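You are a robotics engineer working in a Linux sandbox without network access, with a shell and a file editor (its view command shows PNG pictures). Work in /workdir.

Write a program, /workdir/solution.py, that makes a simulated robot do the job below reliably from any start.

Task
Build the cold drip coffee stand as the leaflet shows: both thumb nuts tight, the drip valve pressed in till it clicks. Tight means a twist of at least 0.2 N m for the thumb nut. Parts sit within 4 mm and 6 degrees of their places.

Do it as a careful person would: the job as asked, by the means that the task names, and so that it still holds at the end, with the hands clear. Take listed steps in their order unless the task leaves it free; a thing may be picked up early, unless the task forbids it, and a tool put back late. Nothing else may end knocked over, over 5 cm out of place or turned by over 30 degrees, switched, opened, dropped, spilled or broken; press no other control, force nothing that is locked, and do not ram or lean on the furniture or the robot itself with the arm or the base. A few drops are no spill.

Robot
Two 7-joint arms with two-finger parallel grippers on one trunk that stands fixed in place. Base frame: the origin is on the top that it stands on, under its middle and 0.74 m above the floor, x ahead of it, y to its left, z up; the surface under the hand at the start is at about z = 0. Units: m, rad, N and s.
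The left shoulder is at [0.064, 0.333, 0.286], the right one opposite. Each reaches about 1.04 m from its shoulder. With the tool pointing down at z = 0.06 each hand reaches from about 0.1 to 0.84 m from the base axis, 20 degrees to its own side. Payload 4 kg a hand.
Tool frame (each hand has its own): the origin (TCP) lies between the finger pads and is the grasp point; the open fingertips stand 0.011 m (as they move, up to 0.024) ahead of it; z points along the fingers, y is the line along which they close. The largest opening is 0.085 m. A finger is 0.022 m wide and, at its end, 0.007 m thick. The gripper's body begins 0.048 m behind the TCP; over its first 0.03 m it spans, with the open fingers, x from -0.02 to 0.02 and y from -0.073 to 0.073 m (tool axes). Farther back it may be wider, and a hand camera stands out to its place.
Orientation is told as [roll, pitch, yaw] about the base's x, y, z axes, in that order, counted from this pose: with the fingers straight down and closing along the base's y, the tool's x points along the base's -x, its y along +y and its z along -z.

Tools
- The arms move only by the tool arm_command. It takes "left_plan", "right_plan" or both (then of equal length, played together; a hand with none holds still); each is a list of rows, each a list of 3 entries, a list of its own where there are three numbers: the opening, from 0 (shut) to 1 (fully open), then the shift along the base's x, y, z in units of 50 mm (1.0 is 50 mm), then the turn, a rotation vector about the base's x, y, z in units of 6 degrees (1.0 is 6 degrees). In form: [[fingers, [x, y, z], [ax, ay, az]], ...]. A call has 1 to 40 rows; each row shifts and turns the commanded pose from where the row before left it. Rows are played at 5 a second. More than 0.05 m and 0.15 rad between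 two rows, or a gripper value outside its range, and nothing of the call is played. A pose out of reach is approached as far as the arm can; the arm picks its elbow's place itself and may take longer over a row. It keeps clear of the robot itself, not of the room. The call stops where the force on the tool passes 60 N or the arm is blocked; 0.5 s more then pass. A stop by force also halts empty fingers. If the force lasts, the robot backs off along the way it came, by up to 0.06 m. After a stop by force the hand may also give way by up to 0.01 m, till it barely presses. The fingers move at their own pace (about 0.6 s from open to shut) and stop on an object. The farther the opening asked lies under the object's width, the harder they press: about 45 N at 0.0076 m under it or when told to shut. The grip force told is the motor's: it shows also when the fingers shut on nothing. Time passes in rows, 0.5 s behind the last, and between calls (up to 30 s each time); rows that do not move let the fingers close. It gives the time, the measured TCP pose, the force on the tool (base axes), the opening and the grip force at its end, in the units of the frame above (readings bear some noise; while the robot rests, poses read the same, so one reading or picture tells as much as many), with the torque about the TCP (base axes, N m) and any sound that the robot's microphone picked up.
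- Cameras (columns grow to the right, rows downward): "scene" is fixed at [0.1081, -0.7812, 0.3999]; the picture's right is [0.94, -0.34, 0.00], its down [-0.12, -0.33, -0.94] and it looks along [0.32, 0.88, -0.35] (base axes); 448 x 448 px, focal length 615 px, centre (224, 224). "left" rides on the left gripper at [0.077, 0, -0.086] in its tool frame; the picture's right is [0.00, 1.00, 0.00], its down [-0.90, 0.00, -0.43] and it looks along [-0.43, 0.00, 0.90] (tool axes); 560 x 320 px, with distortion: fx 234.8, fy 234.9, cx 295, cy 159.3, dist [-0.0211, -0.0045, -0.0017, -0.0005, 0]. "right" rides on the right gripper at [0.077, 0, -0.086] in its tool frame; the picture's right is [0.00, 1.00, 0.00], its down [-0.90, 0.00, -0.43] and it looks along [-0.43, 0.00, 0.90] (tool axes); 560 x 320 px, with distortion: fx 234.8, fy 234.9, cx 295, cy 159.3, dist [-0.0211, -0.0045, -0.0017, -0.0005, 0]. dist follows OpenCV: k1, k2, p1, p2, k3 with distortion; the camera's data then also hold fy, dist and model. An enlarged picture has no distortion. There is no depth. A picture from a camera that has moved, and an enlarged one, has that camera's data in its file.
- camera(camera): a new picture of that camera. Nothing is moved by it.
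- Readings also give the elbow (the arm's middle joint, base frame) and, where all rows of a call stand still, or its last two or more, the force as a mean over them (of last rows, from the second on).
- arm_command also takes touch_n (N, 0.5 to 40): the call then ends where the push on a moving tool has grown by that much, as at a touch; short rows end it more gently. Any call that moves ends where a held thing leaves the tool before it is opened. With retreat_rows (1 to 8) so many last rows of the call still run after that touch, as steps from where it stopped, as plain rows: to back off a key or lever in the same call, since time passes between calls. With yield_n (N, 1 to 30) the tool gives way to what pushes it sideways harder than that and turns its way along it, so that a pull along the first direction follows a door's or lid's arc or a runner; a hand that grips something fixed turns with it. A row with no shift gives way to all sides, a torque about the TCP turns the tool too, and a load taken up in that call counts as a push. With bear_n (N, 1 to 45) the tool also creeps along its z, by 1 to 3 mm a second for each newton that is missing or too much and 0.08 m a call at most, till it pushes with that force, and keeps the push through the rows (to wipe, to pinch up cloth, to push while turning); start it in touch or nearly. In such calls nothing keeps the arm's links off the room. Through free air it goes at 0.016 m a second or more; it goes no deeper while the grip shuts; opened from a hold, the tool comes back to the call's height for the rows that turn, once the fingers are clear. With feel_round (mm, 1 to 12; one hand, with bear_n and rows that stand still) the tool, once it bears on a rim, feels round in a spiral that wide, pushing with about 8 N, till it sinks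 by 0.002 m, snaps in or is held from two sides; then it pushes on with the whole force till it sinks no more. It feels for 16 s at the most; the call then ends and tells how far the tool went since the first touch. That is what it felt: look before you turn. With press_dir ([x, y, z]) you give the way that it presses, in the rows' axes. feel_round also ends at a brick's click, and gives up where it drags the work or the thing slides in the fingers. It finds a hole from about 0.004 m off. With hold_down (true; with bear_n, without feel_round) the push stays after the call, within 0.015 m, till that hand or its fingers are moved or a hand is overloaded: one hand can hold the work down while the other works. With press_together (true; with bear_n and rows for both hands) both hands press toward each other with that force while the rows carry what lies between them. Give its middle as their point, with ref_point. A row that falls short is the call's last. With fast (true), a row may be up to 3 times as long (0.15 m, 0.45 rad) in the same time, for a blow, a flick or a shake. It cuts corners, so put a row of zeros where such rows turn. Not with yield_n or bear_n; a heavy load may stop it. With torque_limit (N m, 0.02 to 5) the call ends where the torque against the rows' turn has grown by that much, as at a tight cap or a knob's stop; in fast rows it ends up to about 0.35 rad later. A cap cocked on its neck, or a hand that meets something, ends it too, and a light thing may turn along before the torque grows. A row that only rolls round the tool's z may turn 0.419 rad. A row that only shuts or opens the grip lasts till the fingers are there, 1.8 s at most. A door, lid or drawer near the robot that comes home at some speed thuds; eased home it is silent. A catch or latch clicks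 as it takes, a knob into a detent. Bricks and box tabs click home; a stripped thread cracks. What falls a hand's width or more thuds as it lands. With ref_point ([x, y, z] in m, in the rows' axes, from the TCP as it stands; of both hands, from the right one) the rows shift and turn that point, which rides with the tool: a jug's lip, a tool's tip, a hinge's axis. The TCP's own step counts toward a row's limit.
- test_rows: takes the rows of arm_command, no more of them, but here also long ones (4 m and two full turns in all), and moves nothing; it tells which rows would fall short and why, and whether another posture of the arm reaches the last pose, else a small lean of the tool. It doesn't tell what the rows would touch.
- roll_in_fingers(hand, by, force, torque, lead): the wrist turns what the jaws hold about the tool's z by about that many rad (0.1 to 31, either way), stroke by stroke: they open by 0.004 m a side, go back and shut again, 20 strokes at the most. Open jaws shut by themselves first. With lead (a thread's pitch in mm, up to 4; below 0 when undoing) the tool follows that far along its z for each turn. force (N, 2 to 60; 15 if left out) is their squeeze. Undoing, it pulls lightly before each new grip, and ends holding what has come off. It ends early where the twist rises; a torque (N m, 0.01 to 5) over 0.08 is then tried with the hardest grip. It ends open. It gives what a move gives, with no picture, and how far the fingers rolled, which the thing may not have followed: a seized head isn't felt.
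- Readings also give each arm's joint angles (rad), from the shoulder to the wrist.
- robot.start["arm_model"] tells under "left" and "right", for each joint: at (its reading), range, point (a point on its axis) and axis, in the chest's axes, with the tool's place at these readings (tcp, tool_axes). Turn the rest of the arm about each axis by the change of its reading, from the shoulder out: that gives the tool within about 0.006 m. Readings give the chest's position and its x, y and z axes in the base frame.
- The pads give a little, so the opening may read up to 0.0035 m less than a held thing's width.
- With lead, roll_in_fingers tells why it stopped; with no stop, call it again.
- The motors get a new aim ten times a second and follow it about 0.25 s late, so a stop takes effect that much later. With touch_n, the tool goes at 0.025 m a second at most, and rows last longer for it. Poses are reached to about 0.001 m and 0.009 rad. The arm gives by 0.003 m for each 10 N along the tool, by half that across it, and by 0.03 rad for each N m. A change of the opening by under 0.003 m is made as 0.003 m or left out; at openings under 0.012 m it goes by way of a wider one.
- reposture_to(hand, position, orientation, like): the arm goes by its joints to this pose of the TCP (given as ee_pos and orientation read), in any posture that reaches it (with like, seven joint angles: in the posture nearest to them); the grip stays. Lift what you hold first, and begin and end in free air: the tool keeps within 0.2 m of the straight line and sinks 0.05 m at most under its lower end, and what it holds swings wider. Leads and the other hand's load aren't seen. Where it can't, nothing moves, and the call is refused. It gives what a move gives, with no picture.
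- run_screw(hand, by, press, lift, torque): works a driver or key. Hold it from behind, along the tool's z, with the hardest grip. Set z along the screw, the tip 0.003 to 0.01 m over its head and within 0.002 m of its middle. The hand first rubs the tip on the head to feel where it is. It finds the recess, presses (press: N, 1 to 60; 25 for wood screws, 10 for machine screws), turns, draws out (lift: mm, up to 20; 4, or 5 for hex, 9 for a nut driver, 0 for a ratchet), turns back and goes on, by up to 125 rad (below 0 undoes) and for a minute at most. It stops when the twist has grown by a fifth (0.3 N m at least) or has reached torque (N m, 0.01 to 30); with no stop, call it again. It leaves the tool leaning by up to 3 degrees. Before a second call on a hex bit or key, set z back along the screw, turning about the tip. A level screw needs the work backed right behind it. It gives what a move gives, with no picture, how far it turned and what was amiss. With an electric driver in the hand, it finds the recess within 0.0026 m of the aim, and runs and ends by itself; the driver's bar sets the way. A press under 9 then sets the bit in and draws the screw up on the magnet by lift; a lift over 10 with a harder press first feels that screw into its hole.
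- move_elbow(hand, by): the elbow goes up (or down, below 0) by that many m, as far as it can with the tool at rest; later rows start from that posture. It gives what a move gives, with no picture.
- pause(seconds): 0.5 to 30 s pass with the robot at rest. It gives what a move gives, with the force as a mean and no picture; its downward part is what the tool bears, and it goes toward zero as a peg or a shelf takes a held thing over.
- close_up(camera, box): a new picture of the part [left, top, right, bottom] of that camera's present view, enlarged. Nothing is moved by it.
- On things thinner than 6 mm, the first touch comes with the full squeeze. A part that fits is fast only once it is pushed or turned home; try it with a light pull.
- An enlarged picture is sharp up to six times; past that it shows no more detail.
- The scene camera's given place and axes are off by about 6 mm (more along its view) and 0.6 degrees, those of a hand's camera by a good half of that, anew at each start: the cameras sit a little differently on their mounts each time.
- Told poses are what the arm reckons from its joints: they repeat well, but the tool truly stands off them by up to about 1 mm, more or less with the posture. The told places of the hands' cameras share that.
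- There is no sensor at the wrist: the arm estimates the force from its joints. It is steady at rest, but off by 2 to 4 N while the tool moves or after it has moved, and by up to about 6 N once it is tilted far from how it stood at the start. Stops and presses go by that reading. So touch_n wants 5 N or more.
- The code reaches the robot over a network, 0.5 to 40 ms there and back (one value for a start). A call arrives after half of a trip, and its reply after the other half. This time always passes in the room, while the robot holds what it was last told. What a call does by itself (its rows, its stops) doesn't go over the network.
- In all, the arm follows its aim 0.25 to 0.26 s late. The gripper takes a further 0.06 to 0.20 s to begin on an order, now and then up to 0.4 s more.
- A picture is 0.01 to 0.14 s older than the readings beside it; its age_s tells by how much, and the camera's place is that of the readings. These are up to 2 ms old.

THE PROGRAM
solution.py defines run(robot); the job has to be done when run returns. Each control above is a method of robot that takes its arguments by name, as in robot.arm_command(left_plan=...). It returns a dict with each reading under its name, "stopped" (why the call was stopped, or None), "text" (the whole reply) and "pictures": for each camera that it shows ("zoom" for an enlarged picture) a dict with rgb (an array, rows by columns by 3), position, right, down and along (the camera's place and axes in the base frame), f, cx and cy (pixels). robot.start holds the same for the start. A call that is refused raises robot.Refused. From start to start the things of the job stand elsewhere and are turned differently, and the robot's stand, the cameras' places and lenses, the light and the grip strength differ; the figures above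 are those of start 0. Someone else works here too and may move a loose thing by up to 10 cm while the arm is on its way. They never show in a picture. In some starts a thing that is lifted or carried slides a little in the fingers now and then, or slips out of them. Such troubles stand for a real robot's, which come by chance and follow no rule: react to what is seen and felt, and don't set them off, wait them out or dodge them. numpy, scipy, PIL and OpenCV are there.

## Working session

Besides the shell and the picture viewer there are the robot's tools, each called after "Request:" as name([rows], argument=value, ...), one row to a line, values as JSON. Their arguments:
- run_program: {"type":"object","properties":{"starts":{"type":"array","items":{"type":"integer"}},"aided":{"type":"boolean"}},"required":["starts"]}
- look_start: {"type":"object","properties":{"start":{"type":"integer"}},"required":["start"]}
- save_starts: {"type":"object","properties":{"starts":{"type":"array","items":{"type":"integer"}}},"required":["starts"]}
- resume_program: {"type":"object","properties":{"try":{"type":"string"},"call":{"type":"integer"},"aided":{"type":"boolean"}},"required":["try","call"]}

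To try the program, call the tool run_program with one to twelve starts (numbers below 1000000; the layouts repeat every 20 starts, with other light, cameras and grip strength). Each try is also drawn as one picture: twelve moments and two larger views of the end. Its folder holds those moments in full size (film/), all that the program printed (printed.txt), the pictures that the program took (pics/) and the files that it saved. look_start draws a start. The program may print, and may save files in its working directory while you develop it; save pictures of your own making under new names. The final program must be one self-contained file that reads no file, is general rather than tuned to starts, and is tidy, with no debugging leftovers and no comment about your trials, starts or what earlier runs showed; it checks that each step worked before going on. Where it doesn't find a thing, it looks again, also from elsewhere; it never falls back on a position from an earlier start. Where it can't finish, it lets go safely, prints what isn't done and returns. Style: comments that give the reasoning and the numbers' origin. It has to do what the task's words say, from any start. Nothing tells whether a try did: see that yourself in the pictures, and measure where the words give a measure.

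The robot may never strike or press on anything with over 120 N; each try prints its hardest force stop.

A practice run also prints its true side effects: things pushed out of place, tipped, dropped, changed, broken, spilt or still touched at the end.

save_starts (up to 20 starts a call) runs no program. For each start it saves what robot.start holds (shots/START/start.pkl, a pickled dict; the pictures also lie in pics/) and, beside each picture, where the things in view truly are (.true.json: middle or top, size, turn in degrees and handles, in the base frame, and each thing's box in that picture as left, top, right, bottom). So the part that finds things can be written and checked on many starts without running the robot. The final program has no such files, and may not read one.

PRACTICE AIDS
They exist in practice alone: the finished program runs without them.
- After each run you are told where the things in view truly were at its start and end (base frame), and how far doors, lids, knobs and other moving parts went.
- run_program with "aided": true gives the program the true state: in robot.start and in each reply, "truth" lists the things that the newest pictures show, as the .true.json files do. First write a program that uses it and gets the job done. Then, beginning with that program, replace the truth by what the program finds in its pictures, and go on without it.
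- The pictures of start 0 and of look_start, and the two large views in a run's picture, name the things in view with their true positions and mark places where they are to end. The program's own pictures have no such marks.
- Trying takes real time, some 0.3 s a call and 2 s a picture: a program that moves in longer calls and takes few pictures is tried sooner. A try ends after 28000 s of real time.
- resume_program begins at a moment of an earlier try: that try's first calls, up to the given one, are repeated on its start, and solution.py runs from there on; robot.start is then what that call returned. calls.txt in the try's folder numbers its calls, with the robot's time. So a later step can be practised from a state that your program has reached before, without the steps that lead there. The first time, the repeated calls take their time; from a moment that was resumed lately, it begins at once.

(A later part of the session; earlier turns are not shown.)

```bash
cd /workdir && cat src/d_motion.py src/e_plan.py
```

```text
# ----------------------------------------------------------------------------
# Moving an arm
# ----------------------------------------------------------------------------

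# What is fixed, from pictures of the room and with some centimetres to spare: the post that stands
# between the arms, the wall to the left and, from the table's far edge, the wall ahead with its shelf.
POST = [cylinder(50, 0, 75), box(-125, 80, -35, 35, 60, 135), bar((0, 0, 100), (-400, 0, 1000), radius=28)]
SIDE_WALL = box(-300, 1000, 770, 900, 0, 1200)
FAR_WALL = [box(-10, 150, -1000, 1000, 0, 1200), box(-170, 0, -1000, 250, 555, 780),
            box(-85, 0, -1000, 250, 450, 560)]
NEAREST_EDGE = 0.70     # a table that holds the kit with the leaflet behind it is at least this deep
ROW_SHIFT, ROW_TURN = 0.045, 0.135      # a tenth under what one row may do
LINK_RADIUS = 0.055


def steps_between(A, B, shift, turn):
    """Poses on the straight way from A (left out) to B."""
    d, w = B[:3, 3] - A[:3, 3], turn_between(A, B)
    n = int(max(1, np.ceil(np.linalg.norm(d) / shift), np.ceil(np.linalg.norm(w) / turn)))
    return [frame(A[:3, 3] + d * k / n, rot_of(w * k / n) @ A[:3, :3]) for k in range(1, n + 1)]


class Outline:
    """Points on the hand, and on what it carries, to test poses with."""

    _skins = {}

    def __init__(self, width, load=None):
        key = round(width, 3)
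        if key not in self._skins:
            self._skins[key] = [np.vstack([s.skin() for s in solids(key)])
                                for solids in (hand_solids, finger_solids)]
        self.body, self.fingers = self._skins[key]
        self.points = np.vstack(self._skins[key] + ([] if load is None else [load]))


class Arm:
    def __init__(self, robot, name):
        self.robot, self.name = robot, name
        self.chain = Chain(robot.start, name)
        self.side = 1 if name == "left" else -1
        self.home = tool_pose((0.37, self.side * 0.62, 0.40), -self.side * 90 * DEG)     # out of the other's way
        self.other, self.room, self.sounds = None, [], []
        self.load, self.hold = None, None       # the part in the fingers, and how it is held
        self.read(robot.start)
        self.aim = self.pose            # rows count from the commanded pose
        self.opening = self.width
        self.camera = Camera(self, robot.start["pictures"][name])

    def read(self, reply):
        def get(key):
            return np.array(reply[f"{self.name}_{key}"], float)

        turn = Rotation.from_euler("xyz", get("orientation")).as_matrix()
        pose = frame(get("ee_pos"), turn @ FINGERS_DOWN)
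        if self.load:
            self.load.pose = pose @ inverse(self.pose) @ self.load.pose
        self.pose = pose
        self.width = float(get("gripper_width"))
        self.force, self.torque = get("wrist_force"), get("ft_torque")
        if reply.get("heard"):
            self.sounds.append(str(reply["heard"]))
        self.elbow = get("elbow")
        self.angles = get("joint angles") * self.chain.signs
        return reply

    def solids(self):
        """This arm as it stands, for the other arm to keep clear of."""
        wrist = self.pose[:3, 3] - self.chain.hand * self.pose[:3, 2]
        joints = np.array([self.chain.shoulder, self.elbow, wrist]) / MM
        links = [bar(a, b, radius=60) for a, b in zip(joints, joints[1:])]
        return links + [self.foot(), cylinder(100, -370, 25).moved(self.pose)]

    def hand_screens(self, T):
        hand = finger_solids(self.width) + [s for s in hand_solids(self.width) if s.high[2] > -0.07]
        return [s.moved(T) for s in hand]

    def screens(self):
        """What of the robot can stand between this hand's camera and the table."""
        return self.hand_screens(self.pose) + self.solids()[:3] + self.other.solids() + POST

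    def foot(self):
        x, y, z = self.chain.shoulder / MM
        return cylinder(52, 0, z + 50, x, y)

    def link_gap(self, T, solids, most):
        """Clearance of the arm's links, at this pose of the tool, from the solids."""
        elbow = self.chain.forward(self.chain.angles(T))[1]
        wrist = T[:3, 3] - self.chain.hand * T[:3, 2]
        axis = unit(np.cross(T[:3, 2], elbow - wrist))      # the wrist's housing bulges along its axis
        links = np.vstack([np.linspace(wrist + 0.08 * T[:3, 2], wrist, 4), np.linspace(wrist, elbow, 10),
                           np.linspace(elbow, self.chain.shoulder, 12)[:-3],
                           wrist + 0.02 * axis, wrist - 0.02 * axis])
        return gap_between(links, solids, most + LINK_RADIUS) - LINK_RADIUS

    def gap(self, T, outline, solids, most=0.03):
        """Clearance of hand and arm at this pose from the solids, the room and the robot."""
        solids = solids + self.room + self.other.solids()
        most = min(most, apply(T, outline.body)[:, 2].min())
        most = gap_between(apply(T, outline.points), solids + [self.foot()], most)
        return self.link_gap(T, solids, most) if most > 0 else most

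    def slack(self, T):
        """How far the nearest joint is from its end at this pose; below 0 it is out of reach."""
        a = self.chain.angles(T)
        if np.linalg.norm(self.chain.forward(a)[0][:3, 3] - T[:3, 3]) > 1e-4:
            return -1.0
        return self.chain.slack(a)

    def play(self, poses, opening=None, still=0, **options):
        """Sends the poses as rows, and `still` rows of rest after them."""
        if opening is not None:
            self.opening = float(np.clip(opening, 0, FULL_OPEN))
        grip = min(1.0, self.opening / FULL_OPEN)
        poses = list(poses)
        poses += [poses[-1] if poses else self.aim] * still
        for first in range(0, len(poses), 40):
            rows = []
            for T in poses[first:first + 40]:
                rows.append([grip, ((T[:3, 3] - self.aim[:3, 3]) / 0.05).tolist(),
                             (turn_between(self.aim, T) / (6 * DEG)).tolist()])
                self.aim = T
            reply = self.read(self.robot.arm_command(**{self.name + "_plan": rows}, **options))
            # Poses are reached to 1 mm and 0.009 rad. After a stop, or well short of a pose
            # out of reach, the next rows count from where the tool is.
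            cut_short = reply["stopped"] or ("out of reach" in reply["text"] and self.off(self.aim, 4 * MM, 0.03))
            if cut_short:
                note("short", (self.aim[:3, 3] - self.pose[:3, 3]) / MM, reply["stopped"])
                self.aim = self.pose
            self.check_load(reply)
            if cut_short:
                break
        return reply

    def check_load(self, reply):
        """The opening reads up to 3.5 mm under a held thing's width; less than that is a slip."""
        if self.load and (self.width < self.hold.width - 4.5 * MM or "left the tool" in str(reply["stopped"])):
            self.lose_load()

    def lose_load(self):
        part, self.load = self.load, None
        part.pose = NOWHERE
        raise Slip(f"the {part.kind.name} has slipped in the fingers")

    def straighten(self):
        """The arm lets its elbow drift sideways. This puts it back on top, where the planning has it."""
        planned = self.chain.angles(self.aim)
        orientation = Rotation.from_matrix(self.aim[:3, :3] @ FINGERS_DOWN).as_euler("xyz")
        note("posture", self.name, self.angles, planned[[1, 6]], (self.elbow - self.chain.forward(planned)[1]) / MM)
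        with contextlib.suppress(self.robot.Refused):
            # With the upper arm about upright, the elbow's height does not settle the joints.
            if abs(self.angles[2]) > 0.25 and abs(planned[1]) > 0.25 and planned[1] * self.angles[1] > 0:
                self.check_load(self.read(self.robot.move_elbow(hand=self.name, by=0.3)))
                note("   elbow", self.angles, (self.elbow - self.chain.forward(planned)[1]) / MM, (self.pose[:3, 3] - self.aim[:3, 3]) / MM)
        with contextlib.suppress(self.robot.Refused):
            if abs(self.angles[2]) > 0.35:
                self.check_load(self.read(self.robot.reposture_to(
                    hand=self.name, position=self.aim[:3, 3].tolist(), orientation=orientation.tolist(),
                    like=(planned * self.chain.signs).tolist())))
                note("   repost", self.angles, (self.elbow - self.chain.forward(planned)[1]) / MM, (self.pose[:3, 3] - self.aim[:3, 3]) / MM)
        self.aim = self.pose

    def off(self, T, shift, turn):
        return (np.linalg.norm(T[:3, 3] - self.pose[:3, 3]) > shift
                or np.linalg.norm(turn_between(self.pose, T)) > turn)

    def line(self, T, opening=None, speed=0.15, still=0, **options):
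        """Straight to T at this speed (m/s; rows are played at 5 a second)."""
        poses = steps_between(self.aim, T, min(speed / 5, ROW_SHIFT), ROW_TURN)
        return self.play(poses, opening, still, **options)

    def settle(self, T):
        """Through free air to a pose close by, making up for what the arm falls short."""
        for _ in range(3):
            self.aim = self.pose
            self.line(T, speed=0.05, still=2)
            note("settle", (self.pose[:3, 3] - T[:3, 3]) / MM, turn_between(T, self.pose) / DEG)
            if not self.off(T, 0.3 * MM, 0.2 * DEG):
                return

    def grip(self, opening):
        return self.play([], opening, still=2)

    def rise(self, T, height, inward):
        """Joint angles on the way up from T and in toward the shoulder, giving way where a joint would end."""
        low, high = self.chain.limits()
        low[:6], high[:6], low[6], high[6] = low[:6] + 0.08, high[:6] - 0.08, -9, 9
        first = self.chain.angles(T)
        low, high = np.minimum(low, first), np.maximum(high, first)
        shift = UP * (height - T[2, 3]) + inward * unit((self.chain.shoulder - T[:3, 3]) * [1, 1, 0])
        way = np.array([self.chain.angles(shifted(T, k * shift))
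                        for k in np.linspace(0, 1, int(np.ceil(np.linalg.norm(shift) / 0.02)) + 1)])
        return np.clip(np.unwrap(way, axis=0), low, high)

    def route(self, start, goal, outline, solids, deck, spare=0.02):
        """A clear way to the goal: up, across above the deck's height, and down; the lowest that will do."""
        ends = start, goal
        aloft = solids + [box(0, 800, -800, 800, -100, deck / MM - 20)]

        def clear(way, near, need):
            return all(self.gap(self.chain.forward(a)[0], outline, near, need + MM) >= need for a in way)

        @functools.cache
        def leg(end, height, inward):
            way = self.rise(ends[end], height, inward)
            # Where the hand is close to something already, it must not come closer.
            need = min(self.gap(ends[end], outline, solids) - 2 * MM, spare / 2)
            return way if clear(way[1:], solids, max(need, -MM / 2) if end else need) else None

        tops = [{(max(z, T[2, 3]), inward) for z in (0, *np.arange(0.22, 0.55, 0.06)) for inward in (0, 0.12)}
                for T in ends]
        for up, down in sorted(itertools.product(*tops), key=lambda pair: np.sum(pair)):
            out, back = leg(0, *up), leg(1, *down)
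            if out is None or back is None:
                continue
            if start is self.aim:
                # The last joint cannot pass its ends: count it from where it really stands.
                out[:, 6] += 2 * np.pi * np.round((self.angles[6] - out[0, 6]) / (2 * np.pi))
            change = np.abs(back[-1] - out[-1]) @ [0.6, 0.7, 0, 0.6, 0.4, 0.4, 0.15]
            across = np.linspace(out[-1], back[-1], int(change / 0.015) + 3)[1:-1]
            if clear(across[::6], aloft, spare) and clear(across, aloft, spare):
                return [[self.chain.forward(a)[0] for a in way] for way in (out, across, back[::-1])]
        return None

    def follow(self, legs, opening=None):
        """Plays a route in rows as long as they may be, with the corners kept."""
        poses = [self.aim]
        for leg in legs:
            for k, T in enumerate(leg):
                if k + 1 == len(leg) or len(steps_between(poses[-1], leg[k + 1], ROW_SHIFT, ROW_TURN)) > 1:
                    poses += steps_between(poses[-1], T, ROW_SHIFT, ROW_TURN)
        return self.play(poses[1:], opening, still=2)


# ----------------------------------------------------------------------------
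# Choosing how to hold a part
# ----------------------------------------------------------------------------

DECK = 0.14         # nothing that stands loose on the table is higher


@dataclasses.dataclass
class Hold:
    """The tool's pose in a part's frame, and the openings with which the fingers come, hold and leave.

    A hold that is not `final` only serves to move the part on the table.
    """

    grip: np.ndarray
    opening: float
    width: float
    release: float
    final: bool

    def tool(self, pose, spin):
        return pose @ frame(rot=rot_z(spin)) @ self.grip


def holds(width, height, depth, tilts, asides=(0,), spare=20, loose=10, final=True):
    """Holds at these tilts, in mm and degrees.

    The pads meet the part `width` apart, at `height` on its axis (or aside of that, toward where
    the hand leans), `depth` behind the fingertips. They come `spare` wider and leave `loose` wider.
    """
    found = []
    for tilt, aside in itertools.product(tilts, asides):
        T = tool_pose((-aside * np.copysign(MM, tilt), 0, height * MM), 0, tilt * DEG)
        T = shifted(T, (depth * MM - fingertip(width * MM)) * T[:3, 2])
        found.append(Hold(T, (width + spare) * MM, width * MM, (width + loose) * MM, final))
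    return found


def sleeve_holds(height, tilts):
    """On a lying sleeve, the fingertips' corners leave the pads only a few mm of depth."""
    return holds(19, height, 14, tilts) + [hold for depth, tilt in ((3, 60), (4.5, 72), (0.5, 45), (1.5, 60))
                                           for hold in holds(19, height, depth, (tilt, -tilt), final=False)]


def beaker_holds(height, depth):
    return (holds(55, height, depth, (0, 15, -15, 30, -30, 45, -45))
            + holds(55, height, 11, (60, -60, -70), final=False) + holds(55, 32, 11, (135, -135), final=False))


# In the order of preference. A long sleeve is held aslant, so that the rod passes the palm; the tips
# stay above what a lid's flange or the valve's head comes to bear on. The steepest holds are for
# parts that lie on their side, and those past 90 degrees for parts that are upside down.
HOLDS = {
    LONG: sleeve_holds(104, (45, 55, 38, -65, -75)),
    SHORT: sleeve_holds(69, (45, 35, 55, 20, -65)),
    JUG: (holds(58, 45, 9, (0, 20, -20, 35, -35, 50, -50), spare=16, loose=7)
          + holds(58, 45, 11, (-62,), spare=16, loose=7, final=False)),
    SHELF: (holds(56, 6, 4.5, (0, 10, -10, 20, -20, 30, -30), (0, 20, -20), spare=14)
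            + holds(56, 6, 4.5, (0,), (45, -45, 70, -70), spare=14, final=False)
            + holds(56, 6, 0.5, (20, -20), (0, 45, -45, 70, -70), spare=14, final=False)
            + holds(56, 6, -2.5, (35, -35), (0, 45, -45, 70, -70), spare=14, final=False)),
    CUP: beaker_holds(55, 10),
    FILTER: (holds(12, 40, 4, (0,), loose=3.5) + holds(12, 39, 6, (25, -25, 40, -40), final=False)
             + holds(12, 31.4, 1.5, (-70, -77), final=False) + holds(12, 31.4, 0, (-70, -63), final=False)),
    CUP_LID: (holds(55, 11.5, 3, (0, 15, -15, 28, -28)) + holds(55, 11.5, 1, (42, -42), final=False)
              + holds(55, 5.7, 0, (135, -135), (-7.8,), final=False)),
    NUT: (holds(27, 10, 6, (0,)) + holds(27, 10.5, 2.5, (20, -20, 30, -30, 40, -40), final=False)
          + holds(27, 4.8, 0, (135, -135), (-4.4,), final=False)),
    TANK: beaker_holds(86, 11),
    VALVE: (holds(22, 115, 6, (20, -20)) + holds(22, 116.5, 5, (35, -35)) + holds(22, 115, 6, (0,))
            + holds(22, 117.5, 3, (50, -50)) + holds(22, 117.5, 4.5, (65, -65)) + holds(22, 117.5, 1.5, (50, -50))),
}
HOLDS[TANK_LID] = HOLDS[CUP_LID]
# Shut fingers with their lowest edge, which is 11 mm off their middle, 3 mm over the middle of the valve's head.
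PRESSES = [hold for tilt in (15, -15, 30, -30, 45, -45)
           for hold in holds(0, 125 + 11 * abs(np.sin(tilt * DEG)), 0, (tilt,), (-11 * np.cos(tilt * DEG),), 0, 0)]


class Stance:
    """A pose of the tool at a part, the pose straight above from which it comes, and how roomy it is."""

    def __init__(self, pose, above, merit):
        self.pose, self.above, self.merit = pose, above, merit


def is_workable(T):
    """Whether the jaws close about level, with the fingers pointing downward."""
    return abs(T[2, 1]) < 0.3 and T[2, 2] < -0.2


def clearance(arm, T, outline, fingers, part, solids):
    """Least gap of the hand from the solids. The fingers may be at the part, and just above what it stands on."""
    tips = apply(T, fingers)
    lowest = tips[:, 2].min()
    if lowest < 1 * MM:
        return 0.0
    beside = [s for s in solids if s.high[2] > lowest - 0.3 * MM
              and np.linalg.norm(s.pose[:2, 3] - part.pose[:2, 3]) > 3 * MM]
    gap = gap_between(tips, beside)
    gap = gap_between(apply(T, outline.body), solids, gap)
    # The hand is true to the part that it holds, so that 4 mm from it are as good as 12 from others.
    gap = min(gap, 3 * gap_between(apply(T, outline.body), part.solids()))
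    return arm.link_gap(T, solids, arm.gap(T, outline, [], gap)) if gap > 0 else gap


def best_stance(arm, hold, part, solids, lift, opening, better_than):
    """The heading with most room, if the hand comes down on the part by `lift` or more. Merit 1 is ample."""
    outline = Outline(opening)
    fingers = np.vstack([outline.fingers, Outline(hold.width).fingers])
    loaded = Outline(hold.width, apply(inverse(hold.grip), part.kind.skin))
    options = []
    for spin in np.arange(0, 360, 10 if part.kind.round else 180) * DEG:
        T = hold.tool(part.pose, spin)
        if not is_workable(T):
            continue
        rise = max(lift, DECK + 5 * MM - apply(T, outline.points)[:, 2].min())
        way = [shifted(T, UP * z) for z in np.linspace(0, rise, int(rise / 0.05) + 2)]
        slack = min(arm.slack(way[k]) for k in (0, len(way) // 2, -1))
        options.append((slack, way))
    best = None
    for slack, way in sorted(options, key=lambda option: -option[0]):
        merit = min(1.0, slack / 0.2)
        for T in way:
            if merit > better_than:
                merit = min(merit, clearance(arm, T, outline, fingers, part, solids) / (12 * MM))
        if merit > better_than and arm.route(arm.home, way[-1], loaded, solids, DECK):
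            best, better_than = Stance(way[0], way[-1], merit), merit
    return best
```

```bash
cd /workdir && cat src/f_task.py src/g_steps.py
```

```text
# ----------------------------------------------------------------------------
# The table: what stands where, and getting about over it
# ----------------------------------------------------------------------------

KIT = (SHELF, SHELF, LONG, LONG, SHORT, SHORT, TANK, CUP, NUT, NUT, VALVE, CUP_LID, TANK_LID, FILTER, JUG)
# What a part rests in as the kit is laid out, in the part's own frame; these stay where they are.
HOLDERS = {LONG: [cylinder(32, -10, 0), cylinder(4, 0, 20)], VALVE: [cylinder(40, -5, 27)],
           SHELF: [box(-51, -39, -45, 45, -12, 0), box(39, 51, -45, 45, -12, 0), box(-39, 39, -49, 49, -12, -5)]}
HOLDERS[SHORT] = HOLDERS[LONG]
SURE = 0.27         # a thing that is there scores well above this, and a look-alike well below


def viewpoint(arm, target, distance, heading, tilt):
    """The tool's pose that shows the target in the middle of what the fingers leave free."""
    T = tool_pose((0, 0, 0), heading, tilt)
    ray = tool_pose((0, 0, 0), heading, tilt + 10 * DEG)[:3, 2]
    return shifted(T, target - distance * ray - apply(T, arm.camera.mount[:3, 3]))


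class Bench:
    def __init__(self, robot):
        self.robot = robot
        self.arms = [Arm(robot, name) for name in HANDS]
        self.arms[0].other, self.arms[1].other = self.arms[::-1]
        self.base, self.leaflet, self.table = None, None, TABLE
        self.loose, self.fitted, self.holders = [], [], []
        self.place_wall(NEAREST_EDGE)
        # The height that things of unknown place may have: at first, that of the rods.
        self.deck = (ROD_TOP + 12) * MM

    def place_wall(self, edge):
        self.edge = edge
        self.room = [SIDE_WALL, *POST] + [s.moved(standing(edge, 0)) for s in FAR_WALL]
        for arm in self.arms:
            arm.room = self.room

    def stand(self):
        return [self.base] + self.fitted

    def top(self):
        return max(s.high[2] for s in solids_of(self.stand()))

    def things(self):
        return [t for t in (self.base, self.leaflet) if t] + self.fitted + self.loose

    def screens(self, *without):
        return solids_of(t for t in self.things() if t not in without)

    def solids(self, *without):
        return self.screens(*without) + self.holders

    def travel(self, arm, goal, opening=None):
        """Takes the tool, and what it holds, to the goal through free air."""
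        if opening is not None and opening < arm.width - 3 * MM:
            arm.grip(opening)
        outline = Outline(arm.width if opening is None else opening,
                          arm.load and apply(inverse(arm.pose), arm.load.skin()))
        for _ in range(4):
            arm.aim = arm.pose
            routes = (arm.route(arm.aim, end, outline, self.solids(arm.load), self.deck, spare)
                      for spare in (0.02, 0.008, 0.0) for end in (goal, arm.home)
                      if end is goal or arm.off(end, 0.02, 0.2))
            legs = next(filter(None, routes), None)
            if legs is None:
                break
            reply = arm.follow(legs, opening)
            if reply["stopped"]:
                raise Trouble(f"the {arm.name} arm was stopped on its way: {reply['stopped']}")
            arm.straighten()
            if not arm.off(goal, 4 * MM, 0.03):
                return
        raise Trouble(f"the {arm.name} arm finds no way")

    def park(self, arm):
        if arm.off(arm.home, 0.02, 0.2):
            self.travel(arm, arm.home)

    def views_from(self, arm, poses, points=None):
        """Pictures from those of the poses at which the open hand has room."""
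        self.park(arm.other)
        outline, views = Outline(FULL_OPEN), []
        for T in poses:
            if (arm.slack(T) > 0.05 and arm.gap(T, outline, self.solids()) > 0.02
                    and arm.route(arm.home, T, outline, self.solids(), self.deck)):
                self.travel(arm, T, FULL_OPEN)
                views.append(arm.camera.look(points, 15 * MM))
        return views

    def look_round(self, thing, *others):
        """Two close pictures of the thing and those others, from directions that show most of the thing."""
        middle, screens = thing.middle(), self.screens(thing)
        points, views = np.vstack([t.skin() for t in (thing, *others)]), []
        for arm in sorted((a for a in self.arms if not a.load), key=lambda a: np.linalg.norm(a.pose[:3, 3] - middle)):
            poses = [viewpoint(arm, middle, 0.33, heading * DEG, tilt * DEG)
                     for heading in range(0, 360, 30) for tilt in (30, 15, -5)]
            shown = [(len(arm.camera.foresee(T).contour([thing], screens)[0]), T) for T in poses if arm.slack(T) > 0.1]
            for _, T in sorted(shown, key=lambda option: -option[0]):
                ray = unit(apply(T, arm.camera.mount[:3, 3]) - middle)
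                if len(views) < 2 and all(ray @ unit(v.pose[:3, 3] - middle) < np.cos(35 * DEG) for v in views):
                    views += self.views_from(arm, [T], points)
            if len(views) == 2:
                break
        return views

    def sweeps(self):
        """For each free hand four views of its half of the table, from other places each time."""
        height = max(0.38, self.top() + 0.06) if self.base else 0.38
        for dx, dy, turn in ((0, 0, 90), (0.07, -0.06, 130), (-0.04, 0.08, 50)):
            seen = {}
            for arm in self.arms:
                poses = [tool_pose((min(x + dx, self.edge - 0.28), arm.side * (y + dy) + 0.02, height),
                                   -arm.side * turn * DEG, -8 * DEG)
                         for x, y in ((0.24, 0.50), (0.46, 0.46), (0.46, 0.18), (0.24, 0.12))]
                seen[arm] = [] if arm.load else self.views_from(arm, poses)
            yield seen

    def find_wall(self):
        """Looks ahead, on both sides of the leaflet, for where the table meets the wall."""
        views = []
        for arm in self.arms:
            views += self.views_from(arm, [tool_pose((0.45, arm.side * 0.5 + 0.02, 0.36), 0, 30 * DEG)])
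        if views:
            self.place_wall(max(NEAREST_EDGE, far_edge(views)))
        note("edge", self.edge, views)

    def calibrate(self, arm):
        """Looks at the base from above on four sides and aslant from two; failing that, from between these."""
        middle, views = self.base.pose[:3, 3] + UP * 0.13, []
        sights = [(k * 90, -12, 0.33) for k in range(4)] + [(90, 28, 0.40), (270, 28, 0.40)]
        for heading in yaw_of(self.base.pose) + np.array([0, 45 * DEG]):
            poses = [viewpoint(arm, middle, distance, heading + turn * DEG, tilt * DEG)
                     for turn, tilt, distance in sights]
            views += self.views_from(arm, sorted(poses, key=lambda T: arm.chain.angles(T)[6]), self.base.skin())
            if arm.camera.calibrate(views, self.base, []):
                return
        raise Trouble(f"the {arm.name} camera does not make out the base")

    def seek(self, views, kind, known, rests, rises=(0,), riders=()):
        """One more thing of this kind, if the views leave no doubt. A rest is a posture and the ground under it."""
        fixed = [arm.foot() for arm in self.arms] + self.room
        thing, sure = max((detect(views, kind, *rest, known, fixed, rises, riders) for rest in rests),
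                          key=lambda found: found[1])
        note("detect", kind.name, thing and thing.middle() / MM, thing and lean_of(thing.pose) / DEG, sure)
        return thing if sure > SURE else None

    def laid_out(self, kind):
        """The rests of a thing as it was laid out: upright, in its holder or on the table."""
        return [(frame(UP * z), self.table) for z in sorted({kind.rest, 0.0}, reverse=True)]

    def survey(self):
        """Finds the wall and the base, calibrates the cameras on the base, and finds all else."""
        self.base = None
        for arm in sorted(self.arms, key=lambda arm: -abs(arm.pose[1, 3])):
            arm.camera.error = np.eye(4)
            arm.straighten()
            self.park(arm)
        self.find_wall()
        seen, missing = {arm: [] for arm in self.arms}, BASE
        for sweep in self.sweeps():
            for arm in self.arms:
                seen[arm] += sweep[arm]
            views = sum(seen.values(), [])
            if not self.base:
                self.table = table_top(views)
                self.base = self.seek(views, BASE, [], self.laid_out(BASE))
                if not self.base:
                    continue
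                for arm in self.arms[::-1]:
                    self.calibrate(arm)
                    for view in seen[arm]:
                        view.pose = view.pose @ arm.camera.error
            found = []
            for missing in (LEAFLET, *KIT):
                found.append(self.seek(views, missing, [self.base] + found, self.laid_out(missing)))
                if not found[-1]:
                    break
            else:
                self.leaflet, *self.loose = found
                self.holders = [s.moved(t.pose) for t in self.loose if t.pose[2, 3] > 0
                                for s in HOLDERS.get(t.kind, [])]
                self.deck = DECK
                return
        raise Trouble(f"the {missing.name} is nowhere to be seen")

    def move_stand(self, moved):
        for thing in self.stand():
            thing.pose = moved @ thing.pose

    def follow_stand(self, views):
        """Finds the stand, even if it has been moved; tells whether it is seen."""
        stand = self.stand()
        found = track(views, stand, self.screens(*stand), self.base.ways(1.5 * MM), self.base.ways(10 * MM),
                      self.base.middle())
        note("follow", found.support, found.points, (found.moved @ self.base.pose - self.base.pose)[:2, 3] / MM)
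        if found.bears_out(self.base):
            self.move_stand(found.moved)
            return True
        riders = [Thing(t.kind, inverse(self.base.pose) @ t.pose) for t in self.fitted]
        base = self.seek(views, BASE, [self.leaflet], self.laid_out(BASE), riders=riders)
        if base:
            self.move_stand(base.pose @ inverse(self.base.pose))
        return bool(base)

    def still_there(self, views, thing):
        found = refine(views, [thing], self.screens(thing), thing.ways(1.5 * MM), thing.middle())
        note("there", thing.kind.name, found.support, found.points)
        if found.bears_out(thing):
            thing.pose = found.moved @ thing.pose
        return found.bears_out(thing)

    def recover(self, views, thing, known):
        """Seeks a thing in any posture, on the table and on the stand, and makes sure of it from close by."""
        kind, before = thing.kind, thing.pose
        grounds = [self.table] + [t.solids()[0] for t in self.stand() if t.kind in (BASE, SHELF)]
        rests = self.laid_out(kind)[:-1] + list(itertools.product(kind.postures, grounds))
        found = self.seek(views, kind, known, rests, rises=(0, 6 * MM))
        if found:
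            thing.pose = found.pose
            close = self.look_round(thing) or views
            found = track(close, [thing], self.screens(thing), thing.ways(2 * MM, (not is_upright(thing.pose)) * 2 * MM),
                          thing.ways(6 * MM, 4 * MM), thing.middle())
            note("recover", kind.name, found, close, [thing], self.screens(thing))
            if found.bears_out(thing):
                thing.pose = found.moved @ thing.pose
                thing.pose = shifted(thing.pose, UP * max(0, -thing.skin()[:, 2].min()))
                return True
        thing.pose = before
        return False

    def review(self):
        """Looks the table over for things that have fallen or been moved; with a hand full, only for the stand.

        A thing that shows nowhere else may just be hidden where it was.
        """
        views, missing = [], [self.base]
        for sweep in self.sweeps():
            views += sum(sweep.values(), [])
            if not self.follow_stand(views):
                self.deck = self.top() + 12 * MM
                continue
            self.deck = DECK
            if any(arm.load for arm in self.arms):
                return
            missing = [t for t in self.loose if not self.still_there(views, t)]
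            for thing in list(missing):
                if self.recover(views, thing, [t for t in self.things() if t not in missing]):
                    missing.remove(thing)
            if not missing:
                return
        for thing in missing:
            if thing is self.base or thing.pose is NOWHERE:
                raise Trouble(f"the {thing.kind.name} is nowhere to be seen")


# ----------------------------------------------------------------------------
# The leaflet's steps, and which hand does them how
# ----------------------------------------------------------------------------

class Step:
    """A part's place, in mm: `x` along the base and its underside at `z`.

    It goes into, or over, a rim of this radius that a part of the kind `into` has at the height
    `mouth`. It comes to bear `proud` above its place, if it is to be screwed or pressed home.
    """

    def __init__(self, kind, x, z, into, mouth, radius, proud=0):
        self.kind, self.into, self.mouth = kind, into, mouth * MM
        self.place, self.bears = frame((x * MM, 0, z * MM)), (z + proud) * MM
        self.rims = np.vstack([ring(radius, mouth - z, at)[:, :3] for at in (RODS if kind is SHELF else [0])])


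LOWER = PLATE_TOP + 120 + 10        # the shelves' upper faces: sleeve and shelf on what is below
UPPER = LOWER + 85 + 10
CUP_TOP, TANK_TOP = LOWER - FOOT + 68, UPPER - FOOT + 101

STEPS = [*(Step(LONG, x, PLATE_TOP, BASE, ROD_TOP, 4) for x in RODS),
         Step(JUG, 0, RECESS_FLOOR, BASE, PLATE_TOP, 31),
         Step(SHELF, 0, LOWER - 10, BASE, ROD_TOP, 4),
         Step(CUP, 0, LOWER - FOOT, SHELF, LOWER, 21.5),
         Step(FILTER, 0, LOWER - FOOT + FLOOR, CUP, CUP_TOP, 25),
         Step(CUP_LID, 0, CUP_TOP - 7, CUP, CUP_TOP, 25),
         *(Step(SHORT, x, LOWER, BASE, ROD_TOP, 4) for x in RODS),
         Step(SHELF, 0, UPPER - 10, BASE, ROD_TOP, 4),
         *(Step(NUT, x, UPPER, BASE, ROD_TOP, 4, proud=6.2) for x in RODS),
         Step(TANK, 0, UPPER - FOOT, SHELF, UPPER, 21.5),
         Step(TANK_LID, 0, TANK_TOP - 7, TANK, TANK_TOP, 25),
         Step(VALVE, 0, UPPER - FOOT + 4, TANK_LID, TANK_TOP + 8, 8, proud=1.4)]


class Move:
    """One hand taking one part from one stance to another; a final move ends on the stand."""

    def __init__(self, arm, hold, part, goal, pick, put, final):
        self.arm, self.hold, self.part, self.goal = arm, hold, part, goal
        self.pick, self.put, self.final = pick, put, final
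        self.merit = min(pick.merit, put.merit)


class Planner(Bench):
    def host(self, step):
        return [t for t in self.stand() if t.kind is step.into][-1]

    def goal(self, step):
        """Where the part is to bear. What it goes into has play of its own."""
        goal = self.base.pose @ step.place
        goal[2, 3] = step.bears
        if step.into is not BASE:
            goal[:2, 3] = self.host(step).pose[:2, 3]
        return goal

    @staticmethod
    @contextlib.contextmanager
    def parked(arm):
        """Lets the arm count as parked while the other's moves are planned."""
        kept = arm.pose, arm.elbow
        arm.pose, arm.elbow = arm.home, arm.chain.forward(arm.chain.angles(arm.home))[1]
        yield
        arm.pose, arm.elbow = kept

    def headroom(self, thing):
        """How far a thing has to rise to be free: off its peg, or over the top of the stand."""
        on_stand = self.base.solids()[0].distance(thing.middle() * [1, 1, 0]) < 1 * MM
        return self.top() + 0.025 - thing.skin()[:, 2].min() if on_stand else 0.04

    def nearest_first(self, thing):
        return sorted(self.arms, key=lambda arm: -arm.side * (thing.pose[1, 3] - 0.03))

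    def plan(self, parts, goal, final, least=0.1, without=()):
        """The roomiest way to bring one of the parts to the goal; the first with enough room will do."""
        there, best = Thing(parts[0].kind, goal), None
        carriers = [arm for arm in self.arms if arm.load in parts]
        for hold in [arm.hold for arm in carriers] or HOLDS[there.kind]:
            if (final and not hold.final) or not any(is_workable(hold.tool(goal, spin)) for spin in (0, np.pi)):
                continue
            for part in parts:
                solids = self.solids(part, *without)
                for arm in carriers or self.nearest_first(part):
                    with self.parked(arm.other):
                        pick = (Stance(arm.aim, arm.aim, 1.0) if carriers
                                else best_stance(arm, hold, part, solids, self.headroom(part), hold.opening, least))
                        put = pick and best_stance(arm, hold, there, solids, self.headroom(there), hold.release, least)
                    if put:
                        best = Move(arm, hold, part, goal, pick, put, final)
                        least = best.merit
            if least >= 0.75:
                break
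        return best

    def plan_work(self, part, choices):
        """The roomiest way to bring a hand to one of these holds on a part that stays where it is."""
        best, least = None, 0.1
        for hold, arm in itertools.product(choices, self.nearest_first(part)):
            with self.parked(arm.other):
                stance = least < 0.75 and best_stance(arm, hold, part, self.solids(part), 0.035, hold.opening, least)
            if stance:
                best, least = Move(arm, hold, part, part.pose, stance, stance, True), stance.merit
        if not best:
            raise Trouble(f"no hand finds room at the {part.kind.name}")
        return best

    def free_spots(self, part, posture):
        """Up to 16 poses on the table with room round them, those that both arms reach best first."""
        points = np.mgrid[0.2:0.6:0.02, -0.36:0.44:0.02, 0.005:0.006].reshape(3, -1).T
        room = np.min([np.minimum(s.filled().distance(points), s.filled().distance(points + UP * 0.06))
                       for s in self.solids(part) + self.room], axis=0)
        room -= np.linalg.norm(apply(posture, part.kind.skin)[:, :2], axis=1).max()
        merit = np.minimum(room, 0.06) - 0.15 * np.linalg.norm(points[:, :2] - [0.38, 0.03], axis=1)
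        merit[(room < 0.02) | (np.linalg.norm(points - part.middle() * [1, 1, 0], axis=1) < 0.05)] = -np.inf
        yaws = (0, 90, 180, 270) if not is_upright(posture) else (0,) if part.kind.round else (0, 90, 45, 135)
        found = []
        while merit.max() > -np.inf and len(found) < 16:
            point = points[merit.argmax()]
            merit[np.linalg.norm(points - point, axis=1) < 0.07] = -np.inf
            found += [standing(*point[:2], 0, yaw * DEG) @ posture for yaw in yaws]
        return found

    def plan_aside(self, part):
        """A move to any free spot: upright if a hold allows it, else on its side."""
        moves = (self.plan([part], spot, False)
                 for posture in part.kind.postures[:2] for spot in self.free_spots(part, posture))
        return next(filter(None, moves), None)

    def plan_righting(self, part):
        """A move that stands a fallen part up, or turns it half of the way."""
        move = self.plan_aside(part)
        if not move and part.kind in (LONG, SHORT):     # a sleeve is the same from either end
            part.pose = part.pose @ frame(UP * part.kind.height, rot_y(np.pi))
            move = self.plan_aside(part)
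        return move

    def plan_relay(self, parts, goal, least):
        """A move to a spot on the table, from which the part can be taken on to the goal."""
        best = None
        for part in parts:
            for spot in self.free_spots(part, part.kind.postures[0]):
                onward = self.plan([Thing(part.kind, spot)], goal, True, least, [part])
                move = onward and self.plan([part], spot, False, least)
                if move:
                    best, least = move, min(move.merit, onward.merit)
                    if least >= 0.5:
                        return best
        return best

    def make_way(self, parts, goal):
        """A move that takes away the part that stands nearest to these, or to their goal."""
        places = np.array([goal[:2, 3]] + [t.middle()[:2] for t in parts])
        others = sorted((t for t in self.loose if t not in parts),
                        key=lambda t: np.linalg.norm(places - t.middle()[:2], axis=1).min())
        return next(filter(None, map(self.plan_aside, others[:3])), None)

    def next_move(self, step):
        """The move that does the step, or else one that leads toward it.

        A fallen part is first stood up, since only then is its pose known well enough to fit it.
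        The valve cannot stand, but has a funnel to guide it.
        """
        held = [arm.load for arm in self.arms if arm.load]
        parts, goal = held or [t for t in self.loose if t.kind is step.kind], self.goal(step)
        ready = [t for t in parts if t.kind is step.kind and (held or is_upright(t.pose) or t.kind is VALVE)]
        move = ready and self.plan(ready, goal, True)
        if ready and (not move or move.merit < 0.25):
            move = self.plan_relay(ready, goal, 1.5 * move.merit if move else 0.1) or move
        if held:
            move = move or self.plan_aside(held[0])
        else:
            fallen = (t for t in parts if t not in ready)
            move = move or next(filter(None, map(self.plan_righting, fallen)), None) or self.make_way(parts, goal)
        if not move:
            raise Trouble(f"no hand finds room to fit the {step.kind.name}")
        return move
```

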